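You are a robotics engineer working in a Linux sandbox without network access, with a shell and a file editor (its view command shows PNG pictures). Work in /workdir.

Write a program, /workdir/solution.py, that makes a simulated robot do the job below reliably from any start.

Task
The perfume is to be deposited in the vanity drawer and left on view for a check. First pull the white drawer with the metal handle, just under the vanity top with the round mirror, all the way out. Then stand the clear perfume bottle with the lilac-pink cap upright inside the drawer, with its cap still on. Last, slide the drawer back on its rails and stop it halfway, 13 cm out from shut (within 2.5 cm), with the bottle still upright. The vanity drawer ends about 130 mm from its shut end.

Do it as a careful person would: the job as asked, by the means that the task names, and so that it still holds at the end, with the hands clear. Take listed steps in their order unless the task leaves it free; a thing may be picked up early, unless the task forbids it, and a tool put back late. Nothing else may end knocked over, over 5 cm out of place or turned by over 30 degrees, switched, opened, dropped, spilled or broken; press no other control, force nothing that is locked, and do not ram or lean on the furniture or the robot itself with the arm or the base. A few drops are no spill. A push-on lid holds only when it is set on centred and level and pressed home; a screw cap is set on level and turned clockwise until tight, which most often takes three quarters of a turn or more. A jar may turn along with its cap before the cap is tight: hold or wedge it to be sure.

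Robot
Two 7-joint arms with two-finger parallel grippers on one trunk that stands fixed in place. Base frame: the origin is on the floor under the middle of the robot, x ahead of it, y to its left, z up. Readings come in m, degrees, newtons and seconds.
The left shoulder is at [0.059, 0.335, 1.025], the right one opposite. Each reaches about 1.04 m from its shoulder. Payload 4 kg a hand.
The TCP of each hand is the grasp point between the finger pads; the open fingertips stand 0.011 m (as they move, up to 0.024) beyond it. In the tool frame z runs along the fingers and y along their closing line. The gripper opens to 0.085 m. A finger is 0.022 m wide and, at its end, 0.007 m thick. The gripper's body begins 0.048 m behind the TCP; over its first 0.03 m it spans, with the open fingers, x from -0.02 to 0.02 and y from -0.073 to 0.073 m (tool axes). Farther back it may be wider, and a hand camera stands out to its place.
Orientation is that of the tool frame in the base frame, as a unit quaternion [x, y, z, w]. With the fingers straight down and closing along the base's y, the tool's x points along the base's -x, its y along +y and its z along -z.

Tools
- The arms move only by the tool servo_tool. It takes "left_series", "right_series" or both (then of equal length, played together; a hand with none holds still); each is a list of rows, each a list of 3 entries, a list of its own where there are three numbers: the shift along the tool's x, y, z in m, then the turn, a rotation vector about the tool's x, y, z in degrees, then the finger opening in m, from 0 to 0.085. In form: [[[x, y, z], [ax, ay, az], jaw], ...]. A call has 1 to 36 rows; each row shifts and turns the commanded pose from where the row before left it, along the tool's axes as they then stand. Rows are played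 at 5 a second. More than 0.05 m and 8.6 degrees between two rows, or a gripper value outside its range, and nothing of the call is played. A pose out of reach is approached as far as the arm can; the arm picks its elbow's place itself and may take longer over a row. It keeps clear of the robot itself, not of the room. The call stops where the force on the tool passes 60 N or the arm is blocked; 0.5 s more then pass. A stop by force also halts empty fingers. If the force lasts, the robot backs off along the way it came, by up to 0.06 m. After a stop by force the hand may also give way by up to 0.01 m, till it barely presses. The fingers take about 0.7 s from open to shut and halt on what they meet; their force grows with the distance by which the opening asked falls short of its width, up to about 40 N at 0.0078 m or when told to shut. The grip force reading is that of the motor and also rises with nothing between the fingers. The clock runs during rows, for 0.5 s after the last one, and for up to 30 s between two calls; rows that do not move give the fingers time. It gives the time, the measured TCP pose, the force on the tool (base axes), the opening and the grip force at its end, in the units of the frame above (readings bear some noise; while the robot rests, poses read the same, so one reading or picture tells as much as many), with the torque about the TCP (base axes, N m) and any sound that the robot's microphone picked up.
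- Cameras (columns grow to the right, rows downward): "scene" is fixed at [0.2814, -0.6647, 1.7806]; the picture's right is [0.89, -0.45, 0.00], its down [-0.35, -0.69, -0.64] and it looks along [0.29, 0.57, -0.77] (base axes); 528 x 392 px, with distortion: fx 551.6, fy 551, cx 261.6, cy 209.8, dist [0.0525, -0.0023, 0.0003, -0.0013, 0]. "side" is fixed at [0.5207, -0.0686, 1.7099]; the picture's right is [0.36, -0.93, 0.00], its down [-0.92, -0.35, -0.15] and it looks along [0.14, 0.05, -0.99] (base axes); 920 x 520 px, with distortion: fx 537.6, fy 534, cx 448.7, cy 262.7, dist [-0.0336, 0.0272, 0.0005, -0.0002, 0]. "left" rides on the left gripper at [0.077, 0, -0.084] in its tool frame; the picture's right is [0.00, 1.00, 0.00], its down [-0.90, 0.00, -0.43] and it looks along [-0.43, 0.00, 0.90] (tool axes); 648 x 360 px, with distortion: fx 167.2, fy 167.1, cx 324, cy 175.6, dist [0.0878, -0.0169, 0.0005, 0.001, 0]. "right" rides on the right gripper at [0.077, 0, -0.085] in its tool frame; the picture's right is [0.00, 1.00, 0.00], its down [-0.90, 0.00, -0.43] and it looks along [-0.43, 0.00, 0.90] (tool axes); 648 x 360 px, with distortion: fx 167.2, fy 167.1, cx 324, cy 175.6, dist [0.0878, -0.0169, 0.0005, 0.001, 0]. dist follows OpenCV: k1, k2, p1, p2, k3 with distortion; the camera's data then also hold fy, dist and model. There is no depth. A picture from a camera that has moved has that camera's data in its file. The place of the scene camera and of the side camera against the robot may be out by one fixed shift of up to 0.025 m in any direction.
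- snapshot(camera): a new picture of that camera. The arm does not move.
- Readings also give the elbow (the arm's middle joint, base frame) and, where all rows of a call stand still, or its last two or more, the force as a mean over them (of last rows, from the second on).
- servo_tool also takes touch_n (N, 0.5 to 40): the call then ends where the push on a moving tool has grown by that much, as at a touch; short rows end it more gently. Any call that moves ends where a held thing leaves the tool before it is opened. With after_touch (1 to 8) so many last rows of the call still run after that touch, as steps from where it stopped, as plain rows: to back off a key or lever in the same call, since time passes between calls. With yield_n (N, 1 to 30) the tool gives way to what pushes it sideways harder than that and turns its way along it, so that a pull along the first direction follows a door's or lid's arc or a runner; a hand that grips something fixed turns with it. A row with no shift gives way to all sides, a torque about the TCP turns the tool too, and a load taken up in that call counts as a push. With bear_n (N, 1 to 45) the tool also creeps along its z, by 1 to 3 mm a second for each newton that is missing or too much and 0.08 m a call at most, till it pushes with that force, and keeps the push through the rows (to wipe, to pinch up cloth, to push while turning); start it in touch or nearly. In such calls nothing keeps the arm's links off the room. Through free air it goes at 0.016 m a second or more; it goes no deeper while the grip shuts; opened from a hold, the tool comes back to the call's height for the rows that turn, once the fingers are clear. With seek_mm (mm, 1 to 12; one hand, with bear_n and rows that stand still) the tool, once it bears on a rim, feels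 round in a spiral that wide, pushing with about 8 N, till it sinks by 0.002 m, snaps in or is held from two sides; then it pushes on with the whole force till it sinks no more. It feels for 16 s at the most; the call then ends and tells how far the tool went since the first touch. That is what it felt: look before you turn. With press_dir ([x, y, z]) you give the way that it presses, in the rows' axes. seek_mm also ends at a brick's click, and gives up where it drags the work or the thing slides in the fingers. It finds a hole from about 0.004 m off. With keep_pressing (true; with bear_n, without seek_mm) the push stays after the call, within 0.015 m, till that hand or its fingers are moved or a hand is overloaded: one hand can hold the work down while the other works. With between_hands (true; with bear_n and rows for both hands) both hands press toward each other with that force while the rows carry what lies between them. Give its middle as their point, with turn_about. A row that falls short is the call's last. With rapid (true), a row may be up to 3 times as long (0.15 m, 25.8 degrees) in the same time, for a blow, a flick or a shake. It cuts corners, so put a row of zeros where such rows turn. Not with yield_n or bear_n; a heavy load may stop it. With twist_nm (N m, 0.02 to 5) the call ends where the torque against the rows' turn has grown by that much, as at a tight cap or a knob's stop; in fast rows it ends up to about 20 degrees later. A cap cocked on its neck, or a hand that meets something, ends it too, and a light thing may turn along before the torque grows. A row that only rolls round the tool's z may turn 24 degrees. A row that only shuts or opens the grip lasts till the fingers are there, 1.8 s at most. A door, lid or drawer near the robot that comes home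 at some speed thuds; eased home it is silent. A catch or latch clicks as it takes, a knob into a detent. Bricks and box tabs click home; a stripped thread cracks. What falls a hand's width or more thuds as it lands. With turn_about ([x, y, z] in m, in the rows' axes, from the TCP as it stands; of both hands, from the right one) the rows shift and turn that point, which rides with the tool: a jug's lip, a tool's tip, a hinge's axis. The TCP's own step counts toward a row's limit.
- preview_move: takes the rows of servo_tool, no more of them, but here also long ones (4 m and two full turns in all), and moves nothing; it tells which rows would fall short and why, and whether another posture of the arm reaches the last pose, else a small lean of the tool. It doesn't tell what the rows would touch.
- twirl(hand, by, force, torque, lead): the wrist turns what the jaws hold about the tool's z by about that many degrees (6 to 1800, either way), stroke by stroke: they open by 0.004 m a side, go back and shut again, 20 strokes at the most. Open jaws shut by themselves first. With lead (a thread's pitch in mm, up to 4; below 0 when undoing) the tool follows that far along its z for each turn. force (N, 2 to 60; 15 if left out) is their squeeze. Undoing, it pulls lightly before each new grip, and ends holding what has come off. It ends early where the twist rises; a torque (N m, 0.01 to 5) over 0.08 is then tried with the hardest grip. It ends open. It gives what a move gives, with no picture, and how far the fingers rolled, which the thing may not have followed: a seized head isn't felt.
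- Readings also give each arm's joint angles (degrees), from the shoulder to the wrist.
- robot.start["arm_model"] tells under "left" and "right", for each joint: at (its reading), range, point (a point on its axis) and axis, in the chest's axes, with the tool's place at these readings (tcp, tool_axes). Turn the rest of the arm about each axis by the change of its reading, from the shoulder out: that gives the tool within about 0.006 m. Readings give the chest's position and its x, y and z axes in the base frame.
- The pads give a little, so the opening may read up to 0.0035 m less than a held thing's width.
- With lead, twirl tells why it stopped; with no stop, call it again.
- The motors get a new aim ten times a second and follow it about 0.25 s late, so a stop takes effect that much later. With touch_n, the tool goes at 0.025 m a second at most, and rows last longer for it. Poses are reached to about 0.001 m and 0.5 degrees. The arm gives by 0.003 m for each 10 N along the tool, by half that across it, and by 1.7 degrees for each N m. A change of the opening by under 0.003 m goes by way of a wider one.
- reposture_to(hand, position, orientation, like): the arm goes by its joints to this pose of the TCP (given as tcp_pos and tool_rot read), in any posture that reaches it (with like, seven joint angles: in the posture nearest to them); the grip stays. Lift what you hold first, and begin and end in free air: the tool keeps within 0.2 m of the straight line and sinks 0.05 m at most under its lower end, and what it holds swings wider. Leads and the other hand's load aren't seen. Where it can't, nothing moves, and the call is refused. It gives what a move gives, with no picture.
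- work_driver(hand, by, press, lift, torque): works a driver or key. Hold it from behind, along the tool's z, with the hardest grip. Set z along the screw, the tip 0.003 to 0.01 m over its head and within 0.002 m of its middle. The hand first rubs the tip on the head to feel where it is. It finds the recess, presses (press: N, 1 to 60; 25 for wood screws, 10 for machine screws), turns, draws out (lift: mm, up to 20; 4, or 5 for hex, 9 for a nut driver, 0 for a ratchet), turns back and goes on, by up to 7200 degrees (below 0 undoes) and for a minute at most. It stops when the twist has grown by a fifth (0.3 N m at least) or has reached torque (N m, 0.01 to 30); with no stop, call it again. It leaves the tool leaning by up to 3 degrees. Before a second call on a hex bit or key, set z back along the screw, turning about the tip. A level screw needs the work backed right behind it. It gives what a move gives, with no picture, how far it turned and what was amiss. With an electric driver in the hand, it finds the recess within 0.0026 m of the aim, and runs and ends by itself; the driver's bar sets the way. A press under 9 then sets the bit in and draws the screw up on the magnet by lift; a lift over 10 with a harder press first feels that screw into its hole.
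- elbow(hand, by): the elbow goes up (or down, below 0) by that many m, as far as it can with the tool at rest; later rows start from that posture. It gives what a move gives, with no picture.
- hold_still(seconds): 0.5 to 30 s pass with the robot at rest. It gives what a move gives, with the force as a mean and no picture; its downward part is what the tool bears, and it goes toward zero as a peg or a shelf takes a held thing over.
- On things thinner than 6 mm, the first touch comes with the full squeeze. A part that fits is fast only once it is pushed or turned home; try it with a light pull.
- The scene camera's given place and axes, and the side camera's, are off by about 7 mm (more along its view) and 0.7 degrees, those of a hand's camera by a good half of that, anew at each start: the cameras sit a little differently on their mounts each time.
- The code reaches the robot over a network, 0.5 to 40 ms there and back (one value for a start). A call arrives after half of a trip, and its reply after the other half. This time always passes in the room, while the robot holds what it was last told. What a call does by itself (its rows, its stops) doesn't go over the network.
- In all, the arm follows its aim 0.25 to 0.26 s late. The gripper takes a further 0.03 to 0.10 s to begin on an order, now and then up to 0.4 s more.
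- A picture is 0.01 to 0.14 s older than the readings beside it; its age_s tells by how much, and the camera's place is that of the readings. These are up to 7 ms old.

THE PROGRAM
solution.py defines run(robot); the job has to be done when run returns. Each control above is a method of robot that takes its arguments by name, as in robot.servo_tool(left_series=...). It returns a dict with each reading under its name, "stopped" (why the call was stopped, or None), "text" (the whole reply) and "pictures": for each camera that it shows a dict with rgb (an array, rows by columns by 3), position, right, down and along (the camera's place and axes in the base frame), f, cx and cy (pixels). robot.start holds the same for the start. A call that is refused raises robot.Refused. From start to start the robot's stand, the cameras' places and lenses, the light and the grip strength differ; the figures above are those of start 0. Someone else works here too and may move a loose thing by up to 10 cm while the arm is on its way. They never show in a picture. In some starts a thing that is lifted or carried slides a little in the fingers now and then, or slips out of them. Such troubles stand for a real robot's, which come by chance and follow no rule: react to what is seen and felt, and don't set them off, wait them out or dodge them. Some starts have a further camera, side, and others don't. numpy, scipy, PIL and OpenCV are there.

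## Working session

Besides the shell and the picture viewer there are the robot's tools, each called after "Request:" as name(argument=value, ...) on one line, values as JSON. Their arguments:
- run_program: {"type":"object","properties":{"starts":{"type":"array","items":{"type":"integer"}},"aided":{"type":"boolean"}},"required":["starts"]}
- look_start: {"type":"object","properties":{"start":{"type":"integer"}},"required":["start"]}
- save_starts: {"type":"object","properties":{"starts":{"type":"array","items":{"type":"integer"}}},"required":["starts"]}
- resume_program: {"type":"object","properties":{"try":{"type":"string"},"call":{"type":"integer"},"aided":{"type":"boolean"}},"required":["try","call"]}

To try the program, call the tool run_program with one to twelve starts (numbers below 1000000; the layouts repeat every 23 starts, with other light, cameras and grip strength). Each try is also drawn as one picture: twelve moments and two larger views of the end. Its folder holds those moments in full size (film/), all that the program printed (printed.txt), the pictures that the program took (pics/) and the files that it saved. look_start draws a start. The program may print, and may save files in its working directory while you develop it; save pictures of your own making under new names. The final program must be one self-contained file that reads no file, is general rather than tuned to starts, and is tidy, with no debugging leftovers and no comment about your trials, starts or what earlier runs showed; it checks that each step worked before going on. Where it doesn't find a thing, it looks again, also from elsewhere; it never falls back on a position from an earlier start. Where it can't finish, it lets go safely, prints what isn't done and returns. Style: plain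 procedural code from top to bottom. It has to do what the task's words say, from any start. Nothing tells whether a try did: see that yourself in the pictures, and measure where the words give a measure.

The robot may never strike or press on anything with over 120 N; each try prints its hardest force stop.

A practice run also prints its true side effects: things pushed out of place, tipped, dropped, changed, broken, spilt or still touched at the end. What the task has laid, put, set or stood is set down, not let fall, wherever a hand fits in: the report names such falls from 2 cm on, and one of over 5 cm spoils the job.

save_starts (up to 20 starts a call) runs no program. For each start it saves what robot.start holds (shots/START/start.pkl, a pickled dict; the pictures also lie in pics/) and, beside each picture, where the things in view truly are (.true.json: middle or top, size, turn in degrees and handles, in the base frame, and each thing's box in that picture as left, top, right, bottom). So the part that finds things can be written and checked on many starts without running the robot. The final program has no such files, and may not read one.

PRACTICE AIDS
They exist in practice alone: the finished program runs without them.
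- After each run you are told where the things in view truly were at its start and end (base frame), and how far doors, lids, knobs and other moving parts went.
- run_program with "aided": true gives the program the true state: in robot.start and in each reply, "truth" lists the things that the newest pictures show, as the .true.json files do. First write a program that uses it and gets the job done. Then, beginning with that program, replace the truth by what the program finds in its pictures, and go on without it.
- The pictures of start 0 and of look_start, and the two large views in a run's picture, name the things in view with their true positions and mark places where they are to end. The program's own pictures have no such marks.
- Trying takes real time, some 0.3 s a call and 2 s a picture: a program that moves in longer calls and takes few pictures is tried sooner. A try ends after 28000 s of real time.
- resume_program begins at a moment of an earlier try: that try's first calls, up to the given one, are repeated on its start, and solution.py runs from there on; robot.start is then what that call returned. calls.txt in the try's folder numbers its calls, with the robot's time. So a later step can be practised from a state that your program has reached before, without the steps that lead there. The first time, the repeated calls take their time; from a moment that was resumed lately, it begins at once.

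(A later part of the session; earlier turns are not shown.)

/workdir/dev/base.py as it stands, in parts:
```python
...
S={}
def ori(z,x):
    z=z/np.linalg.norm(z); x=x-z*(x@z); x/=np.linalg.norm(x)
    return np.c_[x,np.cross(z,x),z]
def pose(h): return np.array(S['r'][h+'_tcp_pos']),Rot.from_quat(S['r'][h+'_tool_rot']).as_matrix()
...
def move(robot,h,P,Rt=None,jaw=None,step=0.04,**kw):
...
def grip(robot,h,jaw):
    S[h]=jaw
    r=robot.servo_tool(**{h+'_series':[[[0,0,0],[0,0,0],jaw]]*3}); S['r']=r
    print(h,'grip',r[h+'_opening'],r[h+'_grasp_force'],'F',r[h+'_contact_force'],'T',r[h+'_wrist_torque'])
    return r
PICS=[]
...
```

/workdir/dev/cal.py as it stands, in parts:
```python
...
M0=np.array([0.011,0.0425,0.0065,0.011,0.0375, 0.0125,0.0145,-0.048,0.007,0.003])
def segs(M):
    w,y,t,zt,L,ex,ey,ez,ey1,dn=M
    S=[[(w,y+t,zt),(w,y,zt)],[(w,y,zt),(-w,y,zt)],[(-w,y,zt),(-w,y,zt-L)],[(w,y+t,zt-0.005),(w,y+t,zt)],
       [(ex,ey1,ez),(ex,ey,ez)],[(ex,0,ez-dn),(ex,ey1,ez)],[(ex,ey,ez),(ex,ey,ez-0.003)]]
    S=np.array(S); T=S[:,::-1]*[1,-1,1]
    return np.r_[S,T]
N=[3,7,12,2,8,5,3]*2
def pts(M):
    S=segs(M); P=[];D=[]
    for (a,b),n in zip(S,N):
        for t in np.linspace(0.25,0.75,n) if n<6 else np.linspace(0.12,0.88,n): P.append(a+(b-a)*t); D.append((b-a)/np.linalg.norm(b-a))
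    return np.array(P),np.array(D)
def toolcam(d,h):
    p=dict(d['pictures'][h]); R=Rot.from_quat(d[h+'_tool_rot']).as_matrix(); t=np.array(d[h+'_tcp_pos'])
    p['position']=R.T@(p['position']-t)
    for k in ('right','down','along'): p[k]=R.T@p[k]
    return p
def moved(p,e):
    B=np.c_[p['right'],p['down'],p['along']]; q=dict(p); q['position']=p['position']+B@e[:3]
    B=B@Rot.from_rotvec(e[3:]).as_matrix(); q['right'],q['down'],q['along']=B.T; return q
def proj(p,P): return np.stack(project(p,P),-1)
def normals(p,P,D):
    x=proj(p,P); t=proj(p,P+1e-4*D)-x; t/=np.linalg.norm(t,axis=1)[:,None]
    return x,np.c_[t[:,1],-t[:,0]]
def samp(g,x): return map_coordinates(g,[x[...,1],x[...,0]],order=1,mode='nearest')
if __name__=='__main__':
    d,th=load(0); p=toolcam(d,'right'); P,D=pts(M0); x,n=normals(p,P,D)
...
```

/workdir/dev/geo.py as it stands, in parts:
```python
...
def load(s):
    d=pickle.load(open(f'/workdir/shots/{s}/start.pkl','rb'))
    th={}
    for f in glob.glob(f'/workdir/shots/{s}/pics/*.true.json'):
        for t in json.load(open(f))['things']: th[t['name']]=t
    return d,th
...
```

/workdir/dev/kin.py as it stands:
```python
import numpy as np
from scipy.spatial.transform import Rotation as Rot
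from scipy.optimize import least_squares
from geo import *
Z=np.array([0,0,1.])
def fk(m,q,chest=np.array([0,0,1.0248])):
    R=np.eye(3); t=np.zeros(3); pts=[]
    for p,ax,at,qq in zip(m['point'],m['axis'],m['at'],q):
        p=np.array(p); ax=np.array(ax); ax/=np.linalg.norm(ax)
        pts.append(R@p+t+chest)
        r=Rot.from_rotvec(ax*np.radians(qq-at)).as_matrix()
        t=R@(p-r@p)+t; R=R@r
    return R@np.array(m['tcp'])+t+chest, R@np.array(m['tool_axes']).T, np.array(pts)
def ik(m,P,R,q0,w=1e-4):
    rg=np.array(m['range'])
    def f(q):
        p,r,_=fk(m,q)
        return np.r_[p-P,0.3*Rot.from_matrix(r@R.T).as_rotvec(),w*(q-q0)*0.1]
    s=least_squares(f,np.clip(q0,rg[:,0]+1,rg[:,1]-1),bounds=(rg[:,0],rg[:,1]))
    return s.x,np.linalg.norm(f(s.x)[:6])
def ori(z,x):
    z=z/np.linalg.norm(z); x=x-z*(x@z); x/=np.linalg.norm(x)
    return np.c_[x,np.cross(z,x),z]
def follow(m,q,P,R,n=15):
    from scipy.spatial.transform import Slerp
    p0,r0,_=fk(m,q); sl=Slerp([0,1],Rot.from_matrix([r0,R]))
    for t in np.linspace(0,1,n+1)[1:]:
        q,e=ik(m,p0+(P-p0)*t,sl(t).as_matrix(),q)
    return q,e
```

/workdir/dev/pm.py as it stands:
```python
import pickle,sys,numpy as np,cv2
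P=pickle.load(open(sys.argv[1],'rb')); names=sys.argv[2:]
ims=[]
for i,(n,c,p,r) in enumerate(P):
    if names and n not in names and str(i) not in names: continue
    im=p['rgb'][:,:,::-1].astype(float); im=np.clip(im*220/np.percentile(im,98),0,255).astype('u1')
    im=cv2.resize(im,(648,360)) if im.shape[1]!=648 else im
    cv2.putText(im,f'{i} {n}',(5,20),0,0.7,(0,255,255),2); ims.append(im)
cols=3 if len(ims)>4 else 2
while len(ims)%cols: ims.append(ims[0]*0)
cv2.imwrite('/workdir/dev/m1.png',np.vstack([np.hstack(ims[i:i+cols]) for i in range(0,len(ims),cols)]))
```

View /workdir/dev/m1.png

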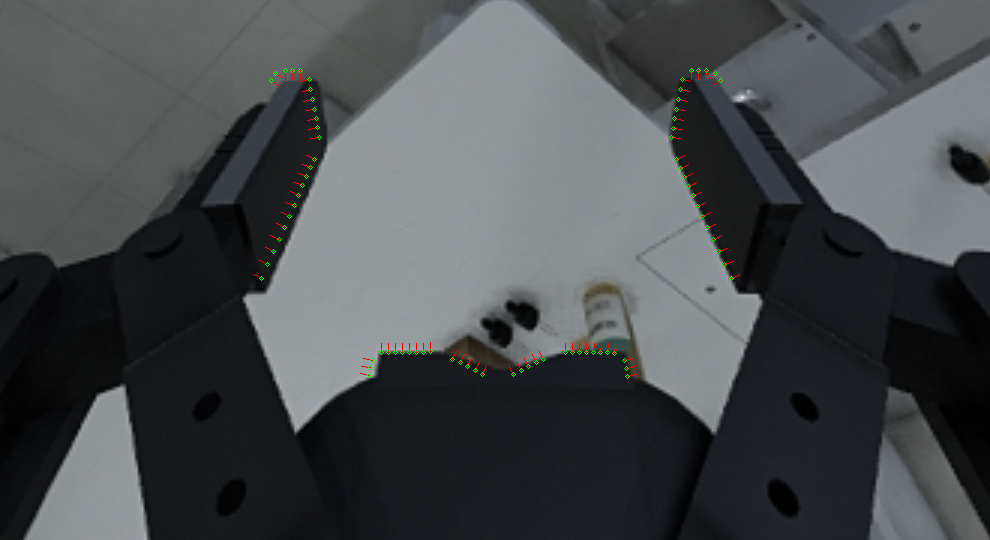

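```bash
cd /workdir/dev; python3 - <<'E'
s=open('cal.py').read()
s=s.replace("[(ex,ey1,ez),(ex,ey,ez)],[(ex,0,ez-dn),(ex,ey1,ez)],[(ex,ey,ez),(ex,ey,ez-0.003)]]","[(ex,ey,ez),(ex,ey1,ez)],[(ex,ey1,ez),(ex,0,ez-dn)],[(ex,ey,ez-0.003),(ex,ey,ez)],[(-w,y,zt-L),(-w,y+0.004,zt-L)]]")
s=s.replace("N=[3,7,12,2,8,5,3]*2","N=[4,7,12,2,8,5,3,2]*2")
s=s[:s.index("if __name__")]
s+='''
SIG=np.array([0.004,0.004,0.008,0.007,0.007,0.007])
def grey(p): return gaussian_filter(p['rgb'].astype(float).mean(2),0.6)
def coarse(p,M):
    g=np.log(gaussian_filter(grey(p),1.0)+15); P,D=pts(M); best=[]
    B=np.c_[p['right'],p['down'],p['along']]
    E=np.stack(np.meshgrid(np.arange(-.012,.0121,.001),np.arange(-.012,.0121,.001),np.arange(-.024,.0241,.0015)),-1).reshape(-1,3)
    _,n=normals(p,P,D); x=proj(p,P[None]-(E@B.T)[:,None])
    sc=np.minimum(samp(g,x-2.5*n)-samp(g,x+2.5*n),0.7).mean(1)
    return np.r_[E[sc.argmax()],0,0,0],sc.max()
def edges(p,e,M,rng=4):
    g=grey(p); P,D=pts(M); x,n=normals(moved(p,e),P,D); t=np.arange(-rng,rng+.01,0.1)
    X=x[:,None]+t[None,:,None]*n[:,None]; G=samp(g,X-0.75*n[:,None])-samp(g,X+0.75*n[:,None])
    k=G.argmax(1); m=G.max(1); W=np.maximum(G-0.6*m[:,None],0)*(abs(t[None]-t[k][:,None])<2); tt=(W*t).sum(1)/(W.sum(1)+1e-9)
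    return x+tt[:,None]*n,n,(m>6)&(k>3)&(k<len(t)-4)
def resid(p,e,M,ob):
    x,n,ok=ob; return (((proj(moved(p,e),pts(M)[0])-x)*n).sum(1))*ok
def fit(p,M,e):
    for rng in (4,3,2.5):
        ob=edges(p,e,M,rng)
        e=least_squares(lambda e:np.r_[resid(p,e,M,ob)/0.3,e/SIG],e,loss='soft_l1',x_scale=SIG).x
    return e,ob
if __name__=='__main__':
    C=[toolcam(load(s)[0],h) for s in range(40) for h in ('left','right')]
    M=M0.copy(); E=[coarse(p,M)[0] for p in C]
    for it in range(4):
        R=[fit(p,M,e) for p,e in zip(C,E)]; E=[r[0] for r in R]
        # joint Gauss-Newton step through the Schur complement
        H=np.zeros((10,10)); b=np.zeros(10); rms=[]
        for p,(e,ob) in zip(C,R):
            r=resid(p,e,M,ob); rms.append(np.median(abs(r))); w=1/0.3/(1+(r/0.4)**2)**.5
            Je=np.array([(resid(p,e+1e-5*v,M,ob)-r)/1e-5 for v in np.eye(6)]).T*w[:,None]
            Jm=np.array([(resid(p,e,M+1e-5*v,ob)-r)/1e-5 for v in np.eye(10)]).T*w[:,None]
            Je=np.r_[Je,np.diag(1/SIG)]; Jm=np.r_[Jm,np.zeros((6,10))]; rr=np.r_[r*w,e/SIG]
            Q=np.eye(len(rr))-Je@np.linalg.pinv(Je); H+=Jm.T@Q@Jm; b+=Jm.T@Q@rr
        pr=1/np.array([1e-3,2e-5,2e-3,2e-3,2e-3,1e-2,1e-2,1e-2,1e-2,1e-2])**2
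        M=M-np.linalg.solve(H+np.diag(pr),b+pr*(M-M0))
        print(M,np.mean(rms),np.max(rms),'\\n',np.mean(E,0),np.std(E,0))
    pickle.dump((M,E),open('cal.pkl','wb')); print(np.array(E)[[0,1,4,11,36,37]]*1000)
'''
open('cal.py','w').write(s)
E
time python3 cal.py
```

```text
[ 0.01    0.0425  0.0076  0.0101  0.0382  0.0121  0.015  -0.0491  0.0075  0.0022] 0.2879697827461787 0.7062090445254732 
 [ 0.0002  0.0007  0.0019  0.0097  0.0022 -0.0008] [0.0021 0.0028 0.005  0.0157 0.0048 0.0053]
[ 0.0097  0.0425  0.0081  0.0103  0.0384  0.0114  0.0152 -0.0488  0.0078  0.0021] 0.12270296710310222 0.4834753276893849 
 [ 0.0002  0.      0.0001  0.0018  0.002  -0.0006] [0.0023 0.0024 0.005  0.0057 0.0046 0.0047]
[ 0.0096  0.0425  0.0082  0.0103  0.0382  0.0113  0.0153 -0.0488  0.0078  0.0021] 0.08460456392815198 0.5859846317439671 
 [ 0.0003 -0.0003 -0.0002 -0.0002  0.0021 -0.0004] [0.0024 0.0025 0.0051 0.0053 0.0045 0.0046]
[ 0.0096  0.0425  0.0083  0.0103  0.0373  0.0113  0.0153 -0.0489  0.0078  0.0021] 0.08339541843717808 0.5548557596382749 
 [ 0.0003 -0.0004 -0.0003 -0.0022  0.0021 -0.0003] [0.0024 0.0025 0.0051 0.0057 0.0045 0.0045]
[[ -1.5563  -3.0234  -6.4749  -2.2047   2.2826   1.7186]
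 [ -0.0489  -2.0274  -4.5916  -5.4717  -3.9331   6.7141]
 [ -1.6551  -1.314    3.2874  -3.3785   4.0559   3.9197]
 [  0.7361   2.8371   8.3171  -1.0798   2.1661  -3.066 ]
 [ -2.2616   0.8724 -14.3603  -4.9759  -8.5744  -4.1109]
 [  0.1237   2.0054  -0.2416   4.9274  -0.0779   2.6206]]
real	0m59.199s
user	0m55.121s
sys	0m4.162s
```

```bash
cd /workdir; cat dev/base.py > solution.py; cat >> solution.py <<'E'
def truth(r,name):
    for t in r.get('truth',[]):
        if t['name']==name: return t
def snap(robot,cam,name=''):
    r=robot.snapshot(camera=cam); p=r['pictures'][cam]; rr={k:v for k,v in S['r'].items() if k!='pictures'}; rr['truth']=r.get('truth'); PICS.append((name,cam,p,rr))
    b=truth(r,'perfume bottle')
    if b: S['b']=b; print(name,'bottle',b['centre'],b['yaw'],b['tilt'])
    return p
def lean(f,t):
    t=np.radians(t); return ori(f*np.sin(t)-Z*np.cos(t),f)
def hd(d): d=np.radians(d); return np.array([np.cos(d),np.sin(d),0])
def run(robot):
  try: job(robot)
  finally: pickle.dump(PICS,open('pics.pkl','wb'))
def job(robot):
    S['r']=robot.start; S['left']=S['right']=0.085
    for c,p in robot.start['pictures'].items(): PICS.append(('start',c,p,{k:v for k,v in robot.start.items() if k!='pictures'}))
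    dr=truth(robot.start,'vanity drawer'); a=np.array(dr['axis'],float); a/=np.linalg.norm(a); u=np.cross(Z,a)
    S['b']=truth(robot.start,'perfume bottle')
    o=np.array(dr['handles'][0]); o[2]=0
    W=lambda U,A,z:o+U*u+A*a+z*Z
    move(robot,'right',[0.45,-0.3,1.0])
    move(robot,'left',[0.47,0.2,1.05])
    r=robot.reposture_to(hand='left',position=[0.55,0.2,1.03],orientation=Rot.from_matrix(lean(hd(-30),25)).as_quat().tolist(),like=[0,30,-20,95,0,40,20]); S['r']=r; print(r['t'],r['left_joint angles'])
    snap(robot,'left','s1')
    move(robot,'left',[0.58,0.0,1.0]); snap(robot,'left','s2')
    move(robot,'left',W(-0.12,-0.06,0.95),lean(u,25)); snap(robot,'left','s3')
    move(robot,'left',W(-0.2,0.1,0.95),lean(u,25)); snap(robot,'left','s4')
    move(robot,'left',W(-0.25,-0.05,0.98),lean(u,25))
    def hand(yaw,pitch):
        yaw,pitch=np.radians([yaw,pitch])
        z=(-a*np.cos(yaw)+u*np.sin(yaw))*np.cos(pitch)-Z*np.sin(pitch)
        return ori(z,np.cross(Z,z))
    r=move(robot,'right',W(-0.11,0.25,0.86),hand(20,35))
    R=hand(20,15)
    move(robot,'right',W(-0.08,0.12,0.73),R); snap(robot,'right','h1')
    move(robot,'right',W(-0.06,0.09,0.62),R); snap(robot,'right','h2')
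    move(robot,'right',W(-0.045,0.055,0.67),R); snap(robot,'right','h3')
    move(robot,'right',W(-0.04,0.03,0.662),R,jaw=0.04)
    move(robot,'right',W(-0.04,0.03,0.662)+0.06*R[:,2],R,touch_n=3,step=0.005)
    p,_=pose('right'); print('touch',(p-o)@u,(p-o)@a,p[2])
    move(robot,'right',p-0.006*R[:,2],R)
    grip(robot,'right',0)
    p0,_=pose('right')
    r=move(robot,'right',p0+a*0.3,R,step=0.01,touch_n=12)
    print('pulled',(pose('right')[0]-p0)@a)
    move(robot,'left',W(-0.17,0.11,0.83),lean(u,25)); snap(robot,'left','d1')
    move(robot,'left',W(-0.05,0.11,0.85),lean(u,25)); snap(robot,'left','d2')
    RL=lean(u,30)
    move(robot,'left',W(-0.1,-0.02,0.92),RL); snap(robot,'left','b1')
    for k in range(4):
        b=np.array(S['b']['centre']); b[2]=0.755+0.045
        move(robot,'left',b-0.1*RL[:,2],RL); snap(robot,'left','b2')
        if np.linalg.norm(b[:2]-S['b']['centre'][:2])>0.004: continue
        move(robot,'left',b,RL,step=0.02); snap(robot,'left','b3')
        if np.linalg.norm(b[:2]-S['b']['centre'][:2])<0.004: break
        move(robot,'left',b-0.1*RL[:,2],RL)
    grip(robot,'left',0); snap(robot,'left','g')
    move(robot,'left',b+0.03*Z,RL,step=0.01); snap(robot,'left','lift')
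    RD=lean((u+a)/2**.5,30)
    move(robot,'left',W(-0.045,0.16,0.83),RD,step=0.02); snap(robot,'left','over')
    move(robot,'left',W(-0.045,0.16,0.66),RD,step=0.02,touch_n=5); snap(robot,'left','low')
    move(robot,'left',W(-0.045,0.16,0.61),RD,step=0.004,touch_n=2); snap(robot,'left','down')
    print('set',pose('left')[0][2])
    grip(robot,'left',0.05); p,_=pose('left')
    move(robot,'left',p-0.06*RD[:,2]*[0.3,0.3,1],RD,step=0.015,touch_n=5)
    move(robot,'left',W(-0.06,0.15,0.80),RD,step=0.03,touch_n=5); snap(robot,'left','up')
    move(robot,'left',W(-0.12,0.05,0.86),lean(u,25),jaw=0.085); snap(robot,'left','up2')
    move(robot,'right',p0+a*0.13,R,step=0.008,touch_n=15)
    grip(robot,'right',0.04)
    move(robot,'right',pose('right')[0]-0.07*R[:,2],R); snap(robot,'left','end'); snap(robot,'right','endr')
E
```

```text
(no output)
```

Request:
run_program(starts=[0,1,2,24], aided=true)

```text
start 0: the program crashed; ended at 61 s after 42 calls; force stops 0; side effects: perfume/cap is still touched; vanity drawer is still touched; picture: runs/006_start0/film.png
truly, at the start (base frame, m): vanity drawer middle [0.896, 0.126, 0.626], slid to 0.0 (shut 0.0, open 0.26); perfume bottle middle [0.859, 0.096, 0.788], turned -45.0 degrees; dropper teat middle [0.564, 0.259, 0.77], slid to -0.0 (shut 0.0, open 0.002); dropper teat middle [0.561, 0.262, 0.77], slid to -0.0 (shut 0.0, open 0.002); dropper teat middle [0.618, 0.232, 0.766], slid to -0.0 (shut 0.0, open 0.002); long dropper middle [0.607, 0.311, 0.763], turned -42.0 degrees; large amber bottle middle [0.583, 0.349, 0.811], turned -45.0 degrees; short dropper middle [0.643, 0.262, 0.765], turned -42.0 degrees; begun small amber bottle middle [0.633, 0.289, 0.784], turned -45.0 degrees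; dropper teat middle [0.665, 0.186, 0.765], slid to -0.0 (shut 0.0, open 0.002); dropper teat middle [0.667, 0.184, 0.766], slid to -0.0 (shut 0.0, open 0.002); unused small amber bottle middle [0.69, 0.236, 0.784], turned 5.0 degrees; short dropper middle [0.692, 0.214, 0.765], turned -41.0 degrees; unused small amber bottle middle [0.741, 0.184, 0.784], turned 55.0 degrees; dropper teat middle [0.726, 0.14, 0.765], slid to -0.0 (shut 0.0, open 0.002); dropper teat middle [0.729, 0.137, 0.766], slid to -0.0 (shut 0.0, open 0.002)
truly, at the end (base frame, m): vanity drawer middle [0.712, -0.058, 0.626], slid to 0.26 (shut 0.0, open 0.26); perfume bottle middle [0.633, -0.086, 0.738], turned -90.0 degrees; vanity drawer top [0.725, -0.041, 0.581], turned -45.0 degrees; perfume cap middle [0.633, -0.087, 0.775], turned -90.0 degrees; dropper teat middle [0.729, 0.137, 0.766], slid to -0.0 (shut 0.0, open 0.002); short dropper middle [0.755, 0.165, 0.765], turned -46.0 degrees; dropper teat middle [0.667, 0.184, 0.766], slid to -0.0 (shut 0.0, open 0.002); unused small amber bottle middle [0.741, 0.184, 0.784], turned 55.0 degrees; short dropper middle [0.692, 0.214, 0.765], turned -41.0 degrees; large labelled serum bottle middle [0.938, -0.139, 0.811], turned -50.0 degrees; labelled stock bottle's dropper middle [0.938, -0.139, 0.818], turned -50.0 degrees; dropper teat middle [0.618, 0.232, 0.766], slid to -0.0 (shut 0.0, open 0.002); dropper teat middle [0.937, -0.137, 0.885], slid to -0.0 (shut 0.0, open 0.002); unused small amber bottle middle [0.69, 0.236, 0.784], turned 5.0 degrees; short dropper middle [0.643, 0.262, 0.765], turned -42.0 degrees; dropper teat middle [0.942, -0.235, 0.765], slid to -0.0 (shut 0.0, open 0.002)
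truly, parts that move: vanity drawer slides from 0 (shut) to 260 (open) mm: 0 at the start, 0 to 260 on the way, 260 at the end; dropper teat slides from 0 (shut) to 2 (open) mm: -0 at the start, -0 to -0 on the way, -0 at the end; hair clip's sprung leg turns from 0 (shut) to 14 (open) degrees: -0 at the start, -0 to -0 on the way, -0 at the end
t t 45.2 err [0.0015 0.0005 0.0003] 0.3 F [0.7, 0.2, 0.3] T [0.0, 0.03, 0.01] open 0.0852 0.1 q [18.7, 51.9, -20.7, 71.2, 16.2, 35.4, 5.3] None []
d2 bottle [0.859, 0.096, 0.788] -45.0 0
left t 46.7 err [-0.0008  0.0007 -0.0002] 0.5 F [0.2, 0.4, 0.7] T [0.03, 0.04, -0.01] open 0.0852 0.0 q [-1.6, 47.4, -30.9, 73.0, 12.4, 37.1, 21.9] None []
b1 bottle [0.859, 0.096, 0.788] -45.0 0
left t 47.9 err [-0.     -0.0004 -0.0004] 0.4 F [0.4, -1.1, 0.5] T [0.04, 0.0, -0.01] open 0.0852 0.1 q [-2.6, 62.3, -31.6, 46.5, 12.6, 50.6, 32.3] None []
b2 bottle [0.859, 0.096, 0.788] -45.0 0
left t 49.5 err [ 0.0002  0.0003 -0.0002] 0.3 F [0.0, 0.4, 0.8] T [-0.01, -0.02, 0.0] open 0.0852 0.2 q [3.1, 74.1, -29.5, 34.5, 13.1, 49.0, 32.8] None []
b3 bottle [0.859, 0.096, 0.788] -45.0 0
left grip 0.027 39.1 F [-0.3, -0.4, 0.4] T [-0.03, -0.03, 0.05]
g bottle [0.859, 0.096, 0.788] -45.0 0
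left t 53.4 err [0.0008 0.0003 0.0009] 0.3 F [-0.6, -0.1, -0.6] T [-0.02, 0.02, 0.02] open 0.027 39.8 q [3.4, 72.2, -29.4, 33.0, 12.7, 52.2, 32.4] None []
lift bottle [0.86, 0.096, 0.819] -45.0 0
left t 57.8 err [-0.0021  0.      0.0001] 0.4 F [-0.6, 0.2, -1.6] T [0.01, 0.01, -0.01] open 0.0243 39.7 q [7.2, 65.2, -44.5, 60.0, 16.6, 49.8, 56.3] None []
over bottle [0.632, -0.086, 0.784] -90.0 0
left t 60.5 err [-0.001  -0.0006  0.1261] 0.4 F [-0.7, -0.3, -1.6] T [0.0, 0.0, 0.0] open 0.0204 40.7 q [7.4, 68.8, -43.5, 60.9, 17.3, 45.8, 57.4] stopped in row 3 (left hand): the force on the tool changed by as much as was asked; the commanded pose now lies on the row's line, as far along as the tool got []
low bottle [0.633, -0.086, 0.738] -90.0 0
Traceback (most recent call last):
  File "solution.py", line 47, in run
    try: job(robot)
         ~~~^^^^^^^
  File "solution.py", line 97, in job
    move(robot,'left',W(-0.045,0.16,0.61),RD,step=0.004,touch_n=2); snap(robot,'left','down')
    ~~~~^^^^^^^^^^^^^^^^^^^^^^^^^^^^^^^^^^^^^^^^^^^^^^^^^^^^^^^^^^
  File "solution.py", line 23, in move
    r=robot.servo_tool(**{h+'_series':rows},**kw); S['r']=r
Refused: the rows must be a list of 1 to 36 entries

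start 1: the program ran to its end; ended at 90 s after 54 calls; force stops 0; side effects: none; picture: runs/006_start1/film.png
truly, at the start (base frame, m): vanity drawer middle [0.895, 0.197, 0.626], slid to 0.0 (shut 0.0, open 0.26); perfume bottle middle [0.859, 0.167, 0.788], turned -45.0 degrees; dropper teat middle [0.564, 0.33, 0.77], slid to -0.0 (shut 0.0, open 0.002); dropper teat middle [0.561, 0.333, 0.77], slid to -0.0 (shut 0.0, open 0.002); large amber bottle middle [0.583, 0.42, 0.811], turned -45.0 degrees; long dropper middle [0.607, 0.381, 0.763], turned -42.0 degrees; dropper teat middle [0.618, 0.303, 0.766], slid to -0.0 (shut 0.0, open 0.002); dropper teat middle [0.615, 0.305, 0.765], slid to -0.0 (shut 0.0, open 0.002); begun small amber bottle middle [0.633, 0.36, 0.784], turned -45.0 degrees; short dropper middle [0.642, 0.333, 0.765], turned -42.0 degrees; unused small amber bottle middle [0.69, 0.307, 0.784], turned 5.0 degrees; dropper teat middle [0.665, 0.257, 0.765], slid to -0.0 (shut 0.0, open 0.002); dropper teat middle [0.667, 0.255, 0.766], slid to -0.0 (shut 0.0, open 0.002); short dropper middle [0.692, 0.285, 0.765], turned -41.0 degrees; unused small amber bottle middle [0.741, 0.254, 0.784], turned 55.0 degrees; dropper teat middle [0.726, 0.21, 0.765], slid to -0.0 (shut 0.0, open 0.002)
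truly, at the end (base frame, m): vanity drawer middle [0.803, 0.104, 0.626], slid to 0.1311 (shut 0.0, open 0.26); perfume bottle middle [0.724, 0.074, 0.614], turned -90.0 degrees; dropper teat middle [0.728, 0.208, 0.766], slid to -0.0 (shut 0.0, open 0.002); dropper teat middle [0.726, 0.21, 0.765], slid to -0.0 (shut 0.0, open 0.002); dropper teat middle [0.667, 0.255, 0.766], slid to -0.0 (shut 0.0, open 0.002); short dropper middle [0.755, 0.236, 0.765], turned -46.0 degrees; perfume cap middle [0.724, 0.074, 0.651], turned -90.0 degrees; unused small amber bottle middle [0.741, 0.254, 0.784], turned 55.0 degrees; short dropper middle [0.692, 0.285, 0.765], turned -41.0 degrees; unused small amber bottle middle [0.69, 0.307, 0.784], turned 5.0 degrees; dropper teat middle [0.618, 0.303, 0.766], slid to -0.0 (shut 0.0, open 0.002); short dropper middle [0.642, 0.333, 0.765], turned -42.0 degrees; dropper teat middle [0.564, 0.33, 0.77], slid to -0.0 (shut 0.0, open 0.002); begun small amber bottle middle [0.633, 0.36, 0.784], turned -45.0 degrees; long dropper middle [0.607, 0.381, 0.763], turned -42.0 degrees; large amber bottle middle [0.583, 0.42, 0.811], turned -45.0 degrees
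truly, parts that move: vanity drawer slides from 0 (shut) to 260 (open) mm: 0 at the start, 0 to 260 on the way, 131.1 at the end; dropper teat slides from 0 (shut) to 2 (open) mm: -0 at the start, -0 to -0 on the way, -0 at the end
t t 51.3 err [ 0.0001  0.     -0.0021] 0.5 F [-0.4, -1.3, -0.5] T [0.01, -0.08, 0.02] open 0.0852 0.0 q [-3.7, 72.4, -29.8, 39.5, 10.8, 47.5, 38.7] None []
b3 bottle [0.859, 0.167, 0.788] -45.0 0
left grip 0.0268 22.1 F [0.1, -0.4, 1.7] T [-0.03, 0.01, 0.03]
g bottle [0.86, 0.168, 0.788] -44.0 0
left t 54.5 err [-0.0012 -0.0016 -0.002 ] 0.3 F [0.7, 0.2, -1.4] T [-0.02, -0.02, -0.03] open 0.0268 22.3 q [-3.3, 70.7, -30.0, 37.3, 10.3, 51.8, 38.7] None []
lift bottle [0.858, 0.165, 0.816] -45.0 1
left t 58.3 err [0.0008 0.0009 0.0006] 0.4 F [0.4, 0.3, -1.1] T [-0.02, -0.02, 0.05] open 0.0268 21.9 q [-1.4, 62.6, -45.3, 68.1, 15.4, 47.3, 61.0] None []
over bottle [0.635, -0.016, 0.819] -90.0 0
left t 65.7 err [-0.0005 -0.0007 -0.0006] 0.3 F [0.2, -0.2, -0.4] T [0.0, 0.0, 0.01] open 0.0268 21.5 q [0.3, 78.6, -41.2, 67.0, 19.0, 34.2, 66.1] None []
low bottle [0.633, -0.017, 0.647] -90.0 0
left t 68.5 err [-0.001  -0.0009  0.0162] 0.4 F [1.8, -1.5, -0.6] T [-0.01, -0.04, 0.03] open 0.0268 22.2 q [0.7, 82.4, -41.0, 64.8, 19.6, 33.3, 67.9] stopped in row 11 (left hand): the force on the tool changed by as much as was asked; the commanded pose now lies on the row's line, as far along as the tool got []
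down bottle [0.633, -0.018, 0.614] -90.0 0
set 0.6262
left grip 0.0502 0.1 F [3.0, -3.4, 1.1] T [0.19, 0.24, 0.02]
left t 70.9 err [-0.0002 -0.0082 -0.0514] 0.6 F [0.5, 0.2, 1.5] T [0.08, 0.12, 0.03] open 0.0502 0.9 q [1.1, 82.3, -40.8, 64.1, 19.4, 34.2, 67.6] stopped in row 1 (left hand): the force on the tool changed by as much as was asked; the commanded pose now lies on the row's line, as far along as the tool got []
left t 78.5 err [-0.0022  0.0025 -0.0001] 0.2 F [1.1, 0.9, 0.5] T [0.01, -0.02, -0.01] open 0.0502 0.0 q [-3.8, 64.3, -44.8, 71.7, 15.5, 43.7, 63.6] None []
up bottle [0.633, -0.017, 0.614] -90.0 0
left t 81.4 err [-0.0003  0.0002 -0.0012] 0.5 F [-0.4, -0.2, -0.7] T [-0.03, 0.01, 0.01] open 0.0851 0.1 q [-0.7, 44.1, -23.9, 88.1, 7.5, 28.1, 25.3] None []
up2 bottle [0.633, -0.017, 0.614] -90.0 0
right t 87.2 err [-0.0007 -0.0008 -0.0003] 0.6 F [-2.4, -0.3, 0.4] T [-0.34, -0.36, 0.09] open 0.0111 21.6 q [29.9, 87.0, -0.6, 100.3, -5.1, -82.6, 90.4] None []
right grip 0.0399 0.1 F [-0.3, 0.8, -0.8] T [0.02, -0.01, -0.01]
right t 89.8 err [-0.0009  0.0003 -0.0004] 0.4 F [0.1, 0.1, -0.3] T [0.0, 0.02, 0.0] open 0.0399 0.0 q [30.7, 86.3, -1.0, 113.3, -5.9, -94.5, 88.7] None []
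end bottle [0.724, 0.074, 0.614] -90.0 0
endr bottle [0.724, 0.074, 0.614] -90.0 0

start 2: the program ran to its end; ended at 88 s after 54 calls; force stops 0; side effects: none; picture: runs/006_start2/film.png
truly, at the start (base frame, m): vanity drawer middle [0.86, 0.232, 0.626], slid to 0.0 (shut 0.0, open 0.26); perfume bottle middle [0.824, 0.202, 0.788], turned -45.0 degrees; large amber bottle middle [0.547, 0.455, 0.811], turned -45.0 degrees; dropper teat middle [0.529, 0.365, 0.77], slid to -0.0 (shut 0.0, open 0.002); dropper teat middle [0.526, 0.368, 0.77], slid to -0.0 (shut 0.0, open 0.002); begun small amber bottle middle [0.598, 0.395, 0.784], turned -45.0 degrees; long dropper middle [0.572, 0.417, 0.763], turned -42.0 degrees; dropper teat middle [0.583, 0.338, 0.766], slid to -0.0 (shut 0.0, open 0.002); dropper teat middle [0.58, 0.34, 0.765], slid to -0.0 (shut 0.0, open 0.002); short dropper middle [0.607, 0.368, 0.765], turned -42.0 degrees; unused small amber bottle middle [0.655, 0.342, 0.784], turned 5.0 degrees; dropper teat middle [0.632, 0.29, 0.766], slid to -0.0 (shut 0.0, open 0.002); dropper teat middle [0.629, 0.292, 0.765], slid to -0.0 (shut 0.0, open 0.002); short dropper middle [0.656, 0.32, 0.765], turned -41.0 degrees; unused small amber bottle middle [0.706, 0.29, 0.784], turned 55.0 degrees; dropper teat middle [0.691, 0.246, 0.765], slid to -0.0 (shut 0.0, open 0.002)
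truly, at the end (base frame, m): vanity drawer middle [0.768, 0.14, 0.626], slid to 0.1305 (shut 0.0, open 0.26); perfume bottle middle [0.692, 0.112, 0.614], turned -90.0 degrees; dropper teat middle [0.693, 0.243, 0.766], slid to -0.0 (shut 0.0, open 0.002); dropper teat middle [0.691, 0.246, 0.765], slid to -0.0 (shut 0.0, open 0.002); short dropper middle [0.72, 0.271, 0.765], turned -46.0 degrees; dropper teat middle [0.632, 0.29, 0.766], slid to -0.0 (shut 0.0, open 0.002); dropper teat middle [0.629, 0.292, 0.765], slid to -0.0 (shut 0.0, open 0.002); perfume cap middle [0.692, 0.112, 0.651], turned -90.0 degrees; unused small amber bottle middle [0.706, 0.29, 0.784], turned 55.0 degrees; short dropper middle [0.656, 0.32, 0.765], turned -41.0 degrees; unused small amber bottle middle [0.655, 0.342, 0.784], turned 5.0 degrees; dropper teat middle [0.583, 0.338, 0.766], slid to -0.0 (shut 0.0, open 0.002); dropper teat middle [0.58, 0.34, 0.765], slid to -0.0 (shut 0.0, open 0.002); short dropper middle [0.607, 0.368, 0.765], turned -42.0 degrees; dropper teat middle [0.529, 0.365, 0.77], slid to -0.0 (shut 0.0, open 0.002); dropper teat middle [0.526, 0.368, 0.77], slid to -0.0 (shut 0.0, open 0.002)
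truly, parts that move: vanity drawer slides from 0 (shut) to 260 (open) mm: 0 at the start, 0 to 260 on the way, 130.5 at the end; dropper teat slides from 0 (shut) to 2 (open) mm: -0 at the start, -0 to -0 on the way, -0 at the end
 -0.002  -0.0031] 0.4 F [-0.1, -0.7, 0.8] T [0.06, 0.04, 0.01] open 0.0849 0.2 q [-15.3, 57.1, -33.2, 60.4, 8.4, 45.2, 41.4] None []
b2 bottle [0.824, 0.202, 0.788] -45.0 0
left t 51.5 err [0.     0.0004 0.0014] 0.3 F [0.6, 1.2, 0.1] T [0.03, 0.05, -0.05] open 0.0849 0.0 q [-9.5, 66.8, -30.3, 53.4, 9.8, 41.2, 40.8] None []
b3 bottle [0.824, 0.202, 0.788] -45.0 0
left grip 0.0267 27.2 F [0.0, 0.7, 0.1] T [-0.02, 0.0, 0.0]
g bottle [0.824, 0.202, 0.788] -45.0 0
left t 54.5 err [ 0.0008  0.0008 -0.0003] 0.3 F [-0.5, 0.7, -0.9] T [0.0, 0.01, -0.02] open 0.0267 26.9 q [-9.4, 64.8, -30.4, 52.2, 9.4, 44.2, 40.3] None []
lift bottle [0.825, 0.203, 0.816] -45.0 0
left t 58.2 err [-0.0042 -0.0004 -0.0014] 0.2 F [-0.7, 0.3, -1.0] T [0.0, 0.01, 0.02] open 0.0267 26.7 q [-6.9, 58.5, -45.7, 80.2, 13.8, 41.3, 62.7] None []
over bottle [0.595, 0.019, 0.815] -90.0 0
left t 65.5 err [ 0.0025 -0.002   0.004 ] 0.2 F [-0.5, -0.1, -1.0] T [-0.01, 0.0, 0.02] open 0.0267 26.6 q [-4.2, 75.1, -40.2, 77.9, 18.6, 28.5, 67.2] None []
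low bottle [0.602, 0.018, 0.65] -90.0 0
left t 68.1 err [0.0015 0.001  0.0177] 0.2 F [-0.2, 0.1, 0.5] T [0.0, 0.03, -0.01] open 0.0267 27.2 q [-4.1, 79.0, -39.4, 76.6, 19.6, 26.4, 68.6] stopped in row 10 (left hand): the force on the tool changed by as much as was asked; the commanded pose now lies on the row's line, as far along as the tool got []
down bottle [0.6, 0.021, 0.614] -90.0 0
set 0.6277
left grip 0.0499 0.0 F [2.1, -0.3, 1.2] T [0.1, 0.19, -0.03]
left t 72.4 err [-0.0011  0.0015 -0.0002] 0.2 F [-0.4, 0.0, 0.2] T [0.01, 0.01, -0.03] open 0.0499 0.0 q [-6.0, 73.0, -40.8, 79.6, 18.4, 29.6, 67.3] None []
left t 77.7 err [-0.0022 -0.0007  0.0001] 0.4 F [0.4, 0.4, 0.0] T [-0.03, -0.03, 0.01] open 0.0499 0.1 q [-8.9, 60.5, -45.2, 83.0, 15.0, 37.6, 64.4] None []
up bottle [0.6, 0.021, 0.614] -90.0 0
left t 79.7 err [0.0019 0.0021 0.0012] 0.3 F [-0.3, 0.2, 0.1] T [-0.03, 0.01, -0.01] open 0.0853 0.1 q [-6.2, 40.4, -25.6, 95.7, 5.4, 25.9, 29.9] None []
up2 bottle [0.6, 0.021, 0.614] -90.0 0
right t 85.4 err [-0.0006 -0.0001  0.0002] 0.3 F [-3.3, -1.8, -0.3] T [-0.34, -0.52, -0.05] open 0.0112 26.9 q [37.9, 86.8, -0.2, 101.7, -12.6, -83.4, 88.6] None []
right grip 0.0395 0.0 F [-1.0, 0.2, -0.2] T [0.0, 0.03, 0.02]
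right t 87.8 err [-0.0015  0.0011  0.001 ] 0.2 F [0.0, -0.2, -0.2] T [0.04, -0.08, 0.01] open 0.0395 0.0 q [39.1, 86.4, -1.9, 114.4, -14.2, -95.4, 86.7] None []
end bottle [0.692, 0.112, 0.614] -90.0 0
endr bottle [0.692, 0.112, 0.614] -90.0 0

start 24: the program ran to its end; ended at 89 s after 54 calls; force stops 0; side effects: none; picture: runs/006_start24/film.png
truly, at the start (base frame, m): vanity drawer middle [0.895, 0.197, 0.626], slid to 0.0 (shut 0.0, open 0.26); perfume bottle middle [0.859, 0.167, 0.788], turned -45.0 degrees; dropper teat middle [0.561, 0.333, 0.77], slid to -0.0 (shut 0.0, open 0.002); dropper teat middle [0.564, 0.33, 0.77], slid to -0.0 (shut 0.0, open 0.002); large amber bottle middle [0.583, 0.42, 0.811], turned -45.0 degrees; long dropper middle [0.607, 0.381, 0.763], turned -42.0 degrees; dropper teat middle [0.618, 0.303, 0.766], slid to -0.0 (shut 0.0, open 0.002); begun small amber bottle middle [0.633, 0.36, 0.784], turned -45.0 degrees; short dropper middle [0.642, 0.333, 0.765], turned -42.0 degrees; dropper teat middle [0.667, 0.255, 0.766], slid to -0.0 (shut 0.0, open 0.002); unused small amber bottle middle [0.69, 0.307, 0.784], turned 5.0 degrees; short dropper middle [0.692, 0.285, 0.765], turned -41.0 degrees; unused small amber bottle middle [0.741, 0.254, 0.784], turned 55.0 degrees; dropper teat middle [0.728, 0.208, 0.766], slid to -0.0 (shut 0.0, open 0.002); short dropper middle [0.755, 0.236, 0.765], turned -46.0 degrees; dropper teat middle [0.937, -0.067, 0.885], slid to -0.0 (shut 0.0, open 0.002)
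truly, at the end (base frame, m): vanity drawer middle [0.803, 0.104, 0.626], slid to 0.1314 (shut 0.0, open 0.26); perfume bottle middle [0.725, 0.075, 0.614], turned -90.0 degrees; vanity drawer top [0.816, 0.12, 0.581], turned -45.0 degrees; dropper teat middle [0.728, 0.208, 0.766], slid to -0.0 (shut 0.0, open 0.002); dropper teat middle [0.726, 0.21, 0.765], slid to -0.0 (shut 0.0, open 0.002); dropper teat middle [0.667, 0.255, 0.766], slid to -0.0 (shut 0.0, open 0.002); short dropper middle [0.755, 0.236, 0.765], turned -46.0 degrees; perfume cap middle [0.725, 0.075, 0.651], turned -90.0 degrees; unused small amber bottle middle [0.741, 0.254, 0.784], turned 55.0 degrees; short dropper middle [0.692, 0.285, 0.765], turned -41.0 degrees; unused small amber bottle middle [0.69, 0.307, 0.784], turned 5.0 degrees; dropper teat middle [0.618, 0.303, 0.766], slid to -0.0 (shut 0.0, open 0.002); short dropper middle [0.642, 0.333, 0.765], turned -42.0 degrees; dropper teat middle [0.564, 0.33, 0.77], slid to -0.0 (shut 0.0, open 0.002); begun small amber bottle middle [0.633, 0.36, 0.784], turned -45.0 degrees; long dropper middle [0.607, 0.381, 0.763], turned -42.0 degrees
truly, parts that move: vanity drawer slides from 0 (shut) to 260 (open) mm: 0 at the start, 0 to 260 on the way, 131.4 at the end; dropper teat slides from 0 (shut) to 2 (open) mm: -0 at the start, -0 to -0 on the way, -0 at the end
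0.    ] 0.2 F [-1.1, -1.0, 0.1] T [0.09, 0.05, 0.04] open 0.0851 0.0 q [-9.9, 61.1, -32.8, 50.0, 10.6, 50.3, 38.5] None []
b2 bottle [0.859, 0.167, 0.788] -45.0 0
left t 51.9 err [0.0004 0.0006 0.    ] 0.5 F [0.6, -0.1, -0.3] T [0.02, -0.02, 0.02] open 0.0851 0.0 q [-4.0, 72.4, -30.6, 39.5, 11.4, 47.6, 38.5] None []
b3 bottle [0.859, 0.167, 0.788] -45.0 0
left grip 0.0269 34.2 F [-0.9, -0.5, -0.3] T [0.02, 0.05, -0.02]
g bottle [0.86, 0.167, 0.788] -45.0 0
left t 55.0 err [ 0.0002 -0.0011  0.0007] 0.2 F [-0.9, 0.2, -1.0] T [0.0, 0.03, 0.0] open 0.0269 33.6 q [-3.4, 70.5, -30.4, 37.4, 11.2, 51.6, 38.2] None []
lift bottle [0.86, 0.165, 0.819] -45.0 0
left t 58.7 err [ 0.0002  0.0013 -0.0008] 0.2 F [0.2, -0.9, -2.0] T [0.03, 0.01, 0.01] open 0.0269 33.9 q [-1.6, 63.0, -45.7, 67.7, 15.5, 47.8, 61.4] None []
over bottle [0.634, -0.016, 0.817] -90.0 0
left t 66.1 err [ 0.0003 -0.0019 -0.0012] 0.2 F [0.0, 0.5, -1.5] T [0.0, -0.03, 0.01] open 0.0269 33.8 q [0.5, 78.9, -41.4, 66.4, 19.2, 34.7, 66.3] None []
low bottle [0.634, -0.019, 0.647] -90.0 0
left t 68.6 err [-0.      0.0002  0.019 ] 0.0 F [0.6, -0.3, -1.0] T [0.06, -0.01, -0.01] open 0.0269 33.8 q [0.6, 82.0, -40.9, 65.1, 19.7, 33.2, 67.5] stopped in row 10 (left hand): the force on the tool changed by as much as was asked; the commanded pose now lies on the row's line, as far along as the tool got []
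down bottle [0.634, -0.017, 0.617] -90.0 0
set 0.629
left grip 0.0494 0.0 F [1.3, -2.4, 0.5] T [0.17, 0.14, 0.06]
left t 73.4 err [ 0.0004  0.0009 -0.0011] 0.0 F [0.1, -0.3, 0.2] T [-0.03, 0.03, 0.01] open 0.0498 0.2 q [-1.1, 76.3, -41.9, 68.2, 18.7, 35.9, 66.3] None []
left t 78.7 err [-0.0007  0.0014  0.0004] 0.0 F [0.1, 0.1, -0.5] T [0.01, 0.0, 0.04] open 0.0498 0.1 q [-3.5, 64.4, -44.8, 71.2, 15.6, 44.0, 63.3] None []
up bottle [0.634, -0.016, 0.614] -90.0 0
left t 80.7 err [-0.0008 -0.0016 -0.0009] 0.4 F [0.1, 0.1, 0.5] T [0.01, 0.0, 0.03] open 0.0848 0.1 q [-0.4, 44.2, -23.9, 87.7, 7.7, 28.8, 24.6] None []
up2 bottle [0.634, -0.016, 0.614] -90.0 0
right t 86.4 err [-0.0008 -0.0008  0.0001] 0.4 F [-2.8, -0.3, -1.1] T [-0.48, -0.52, 0.06] open 0.0112 33.8 q [35.5, 86.6, 6.3, 100.7, -8.1, -80.9, 82.8] None []
right grip 0.0397 0.1 F [0.8, -0.6, 0.7] T [-0.01, 0.0, 0.01]
right t 88.6 err [-0.0015 -0.0009 -0.0013] 0.2 F [0.0, -0.3, -0.1] T [0.0, -0.03, 0.03] open 0.0397 0.0 q [36.0, 86.7, 5.1, 113.4, -8.9, -94.1, 81.7] None []
end bottle [0.725, 0.075, 0.614] -90.0 0
endr bottle [0.725, 0.075, 0.614] -90.0 0
```

```bash
cd /workdir/dev; python3 pm.py ../runs/006_start0/pics.pkl b2 b3 g lift over low; cp m1.png m2.png;  python3 pm.py ../runs/006_start1/pics.pkl s1 s2 s3 s4 h1 h2 h3 d1 d2 down up2 end; tail -32 ../runs/006_start0/printed.txt | head -14 | cut -c1-150
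```

```text
b1 bottle [0.859, 0.096, 0.788] -45.0 0
left t 47.9 err [-0.     -0.0004 -0.0004] 0.4 F [0.4, -1.1, 0.5] T [0.04, 0.0, -0.01] open 0.0852 0.1 q [-2.6, 62.3, -31.6, 46.5, 12.6, 50.6, 32.3] No
b2 bottle [0.859, 0.096, 0.788] -45.0 0
left t 49.5 err [ 0.0002  0.0003 -0.0002] 0.3 F [0.0, 0.4, 0.8] T [-0.01, -0.02, 0.0] open 0.0852 0.2 q [3.1, 74.1, -29.5, 34.5, 13.1, 49.0, 32.8] Non
b3 bottle [0.859, 0.096, 0.788] -45.0 0
left grip 0.027 39.1 F [-0.3, -0.4, 0.4] T [-0.03, -0.03, 0.05]
g bottle [0.859, 0.096, 0.788] -45.0 0
left t 53.4 err [0.0008 0.0003 0.0009] 0.3 F [-0.6, -0.1, -0.6] T [-0.02, 0.02, 0.02] open 0.027 39.8 q [3.4, 72.2, -29.4, 33.0, 12.7, 52.2, 32.4] Non
lift bottle [0.86, 0.096, 0.819] -45.0 0
left t 57.8 err [-0.0021  0.      0.0001] 0.4 F [-0.6, 0.2, -1.6] T [0.01, 0.01, -0.01] open 0.0243 39.7 q [7.2, 65.2, -44.5, 60.0, 16.6, 49.8, 56.3] 
over bottle [0.632, -0.086, 0.784] -90.0 0
left t 60.5 err [-0.001  -0.0006  0.1261] 0.4 F [-0.7, -0.3, -1.6] T [0.0, 0.0, 0.0] open 0.0204 40.7 q [7.4, 68.8, -43.5, 60.9, 17.3, 45.8, 57.4] sto
low bottle [0.633, -0.086, 0.738] -90.0 0
Traceback (most recent call last):
```

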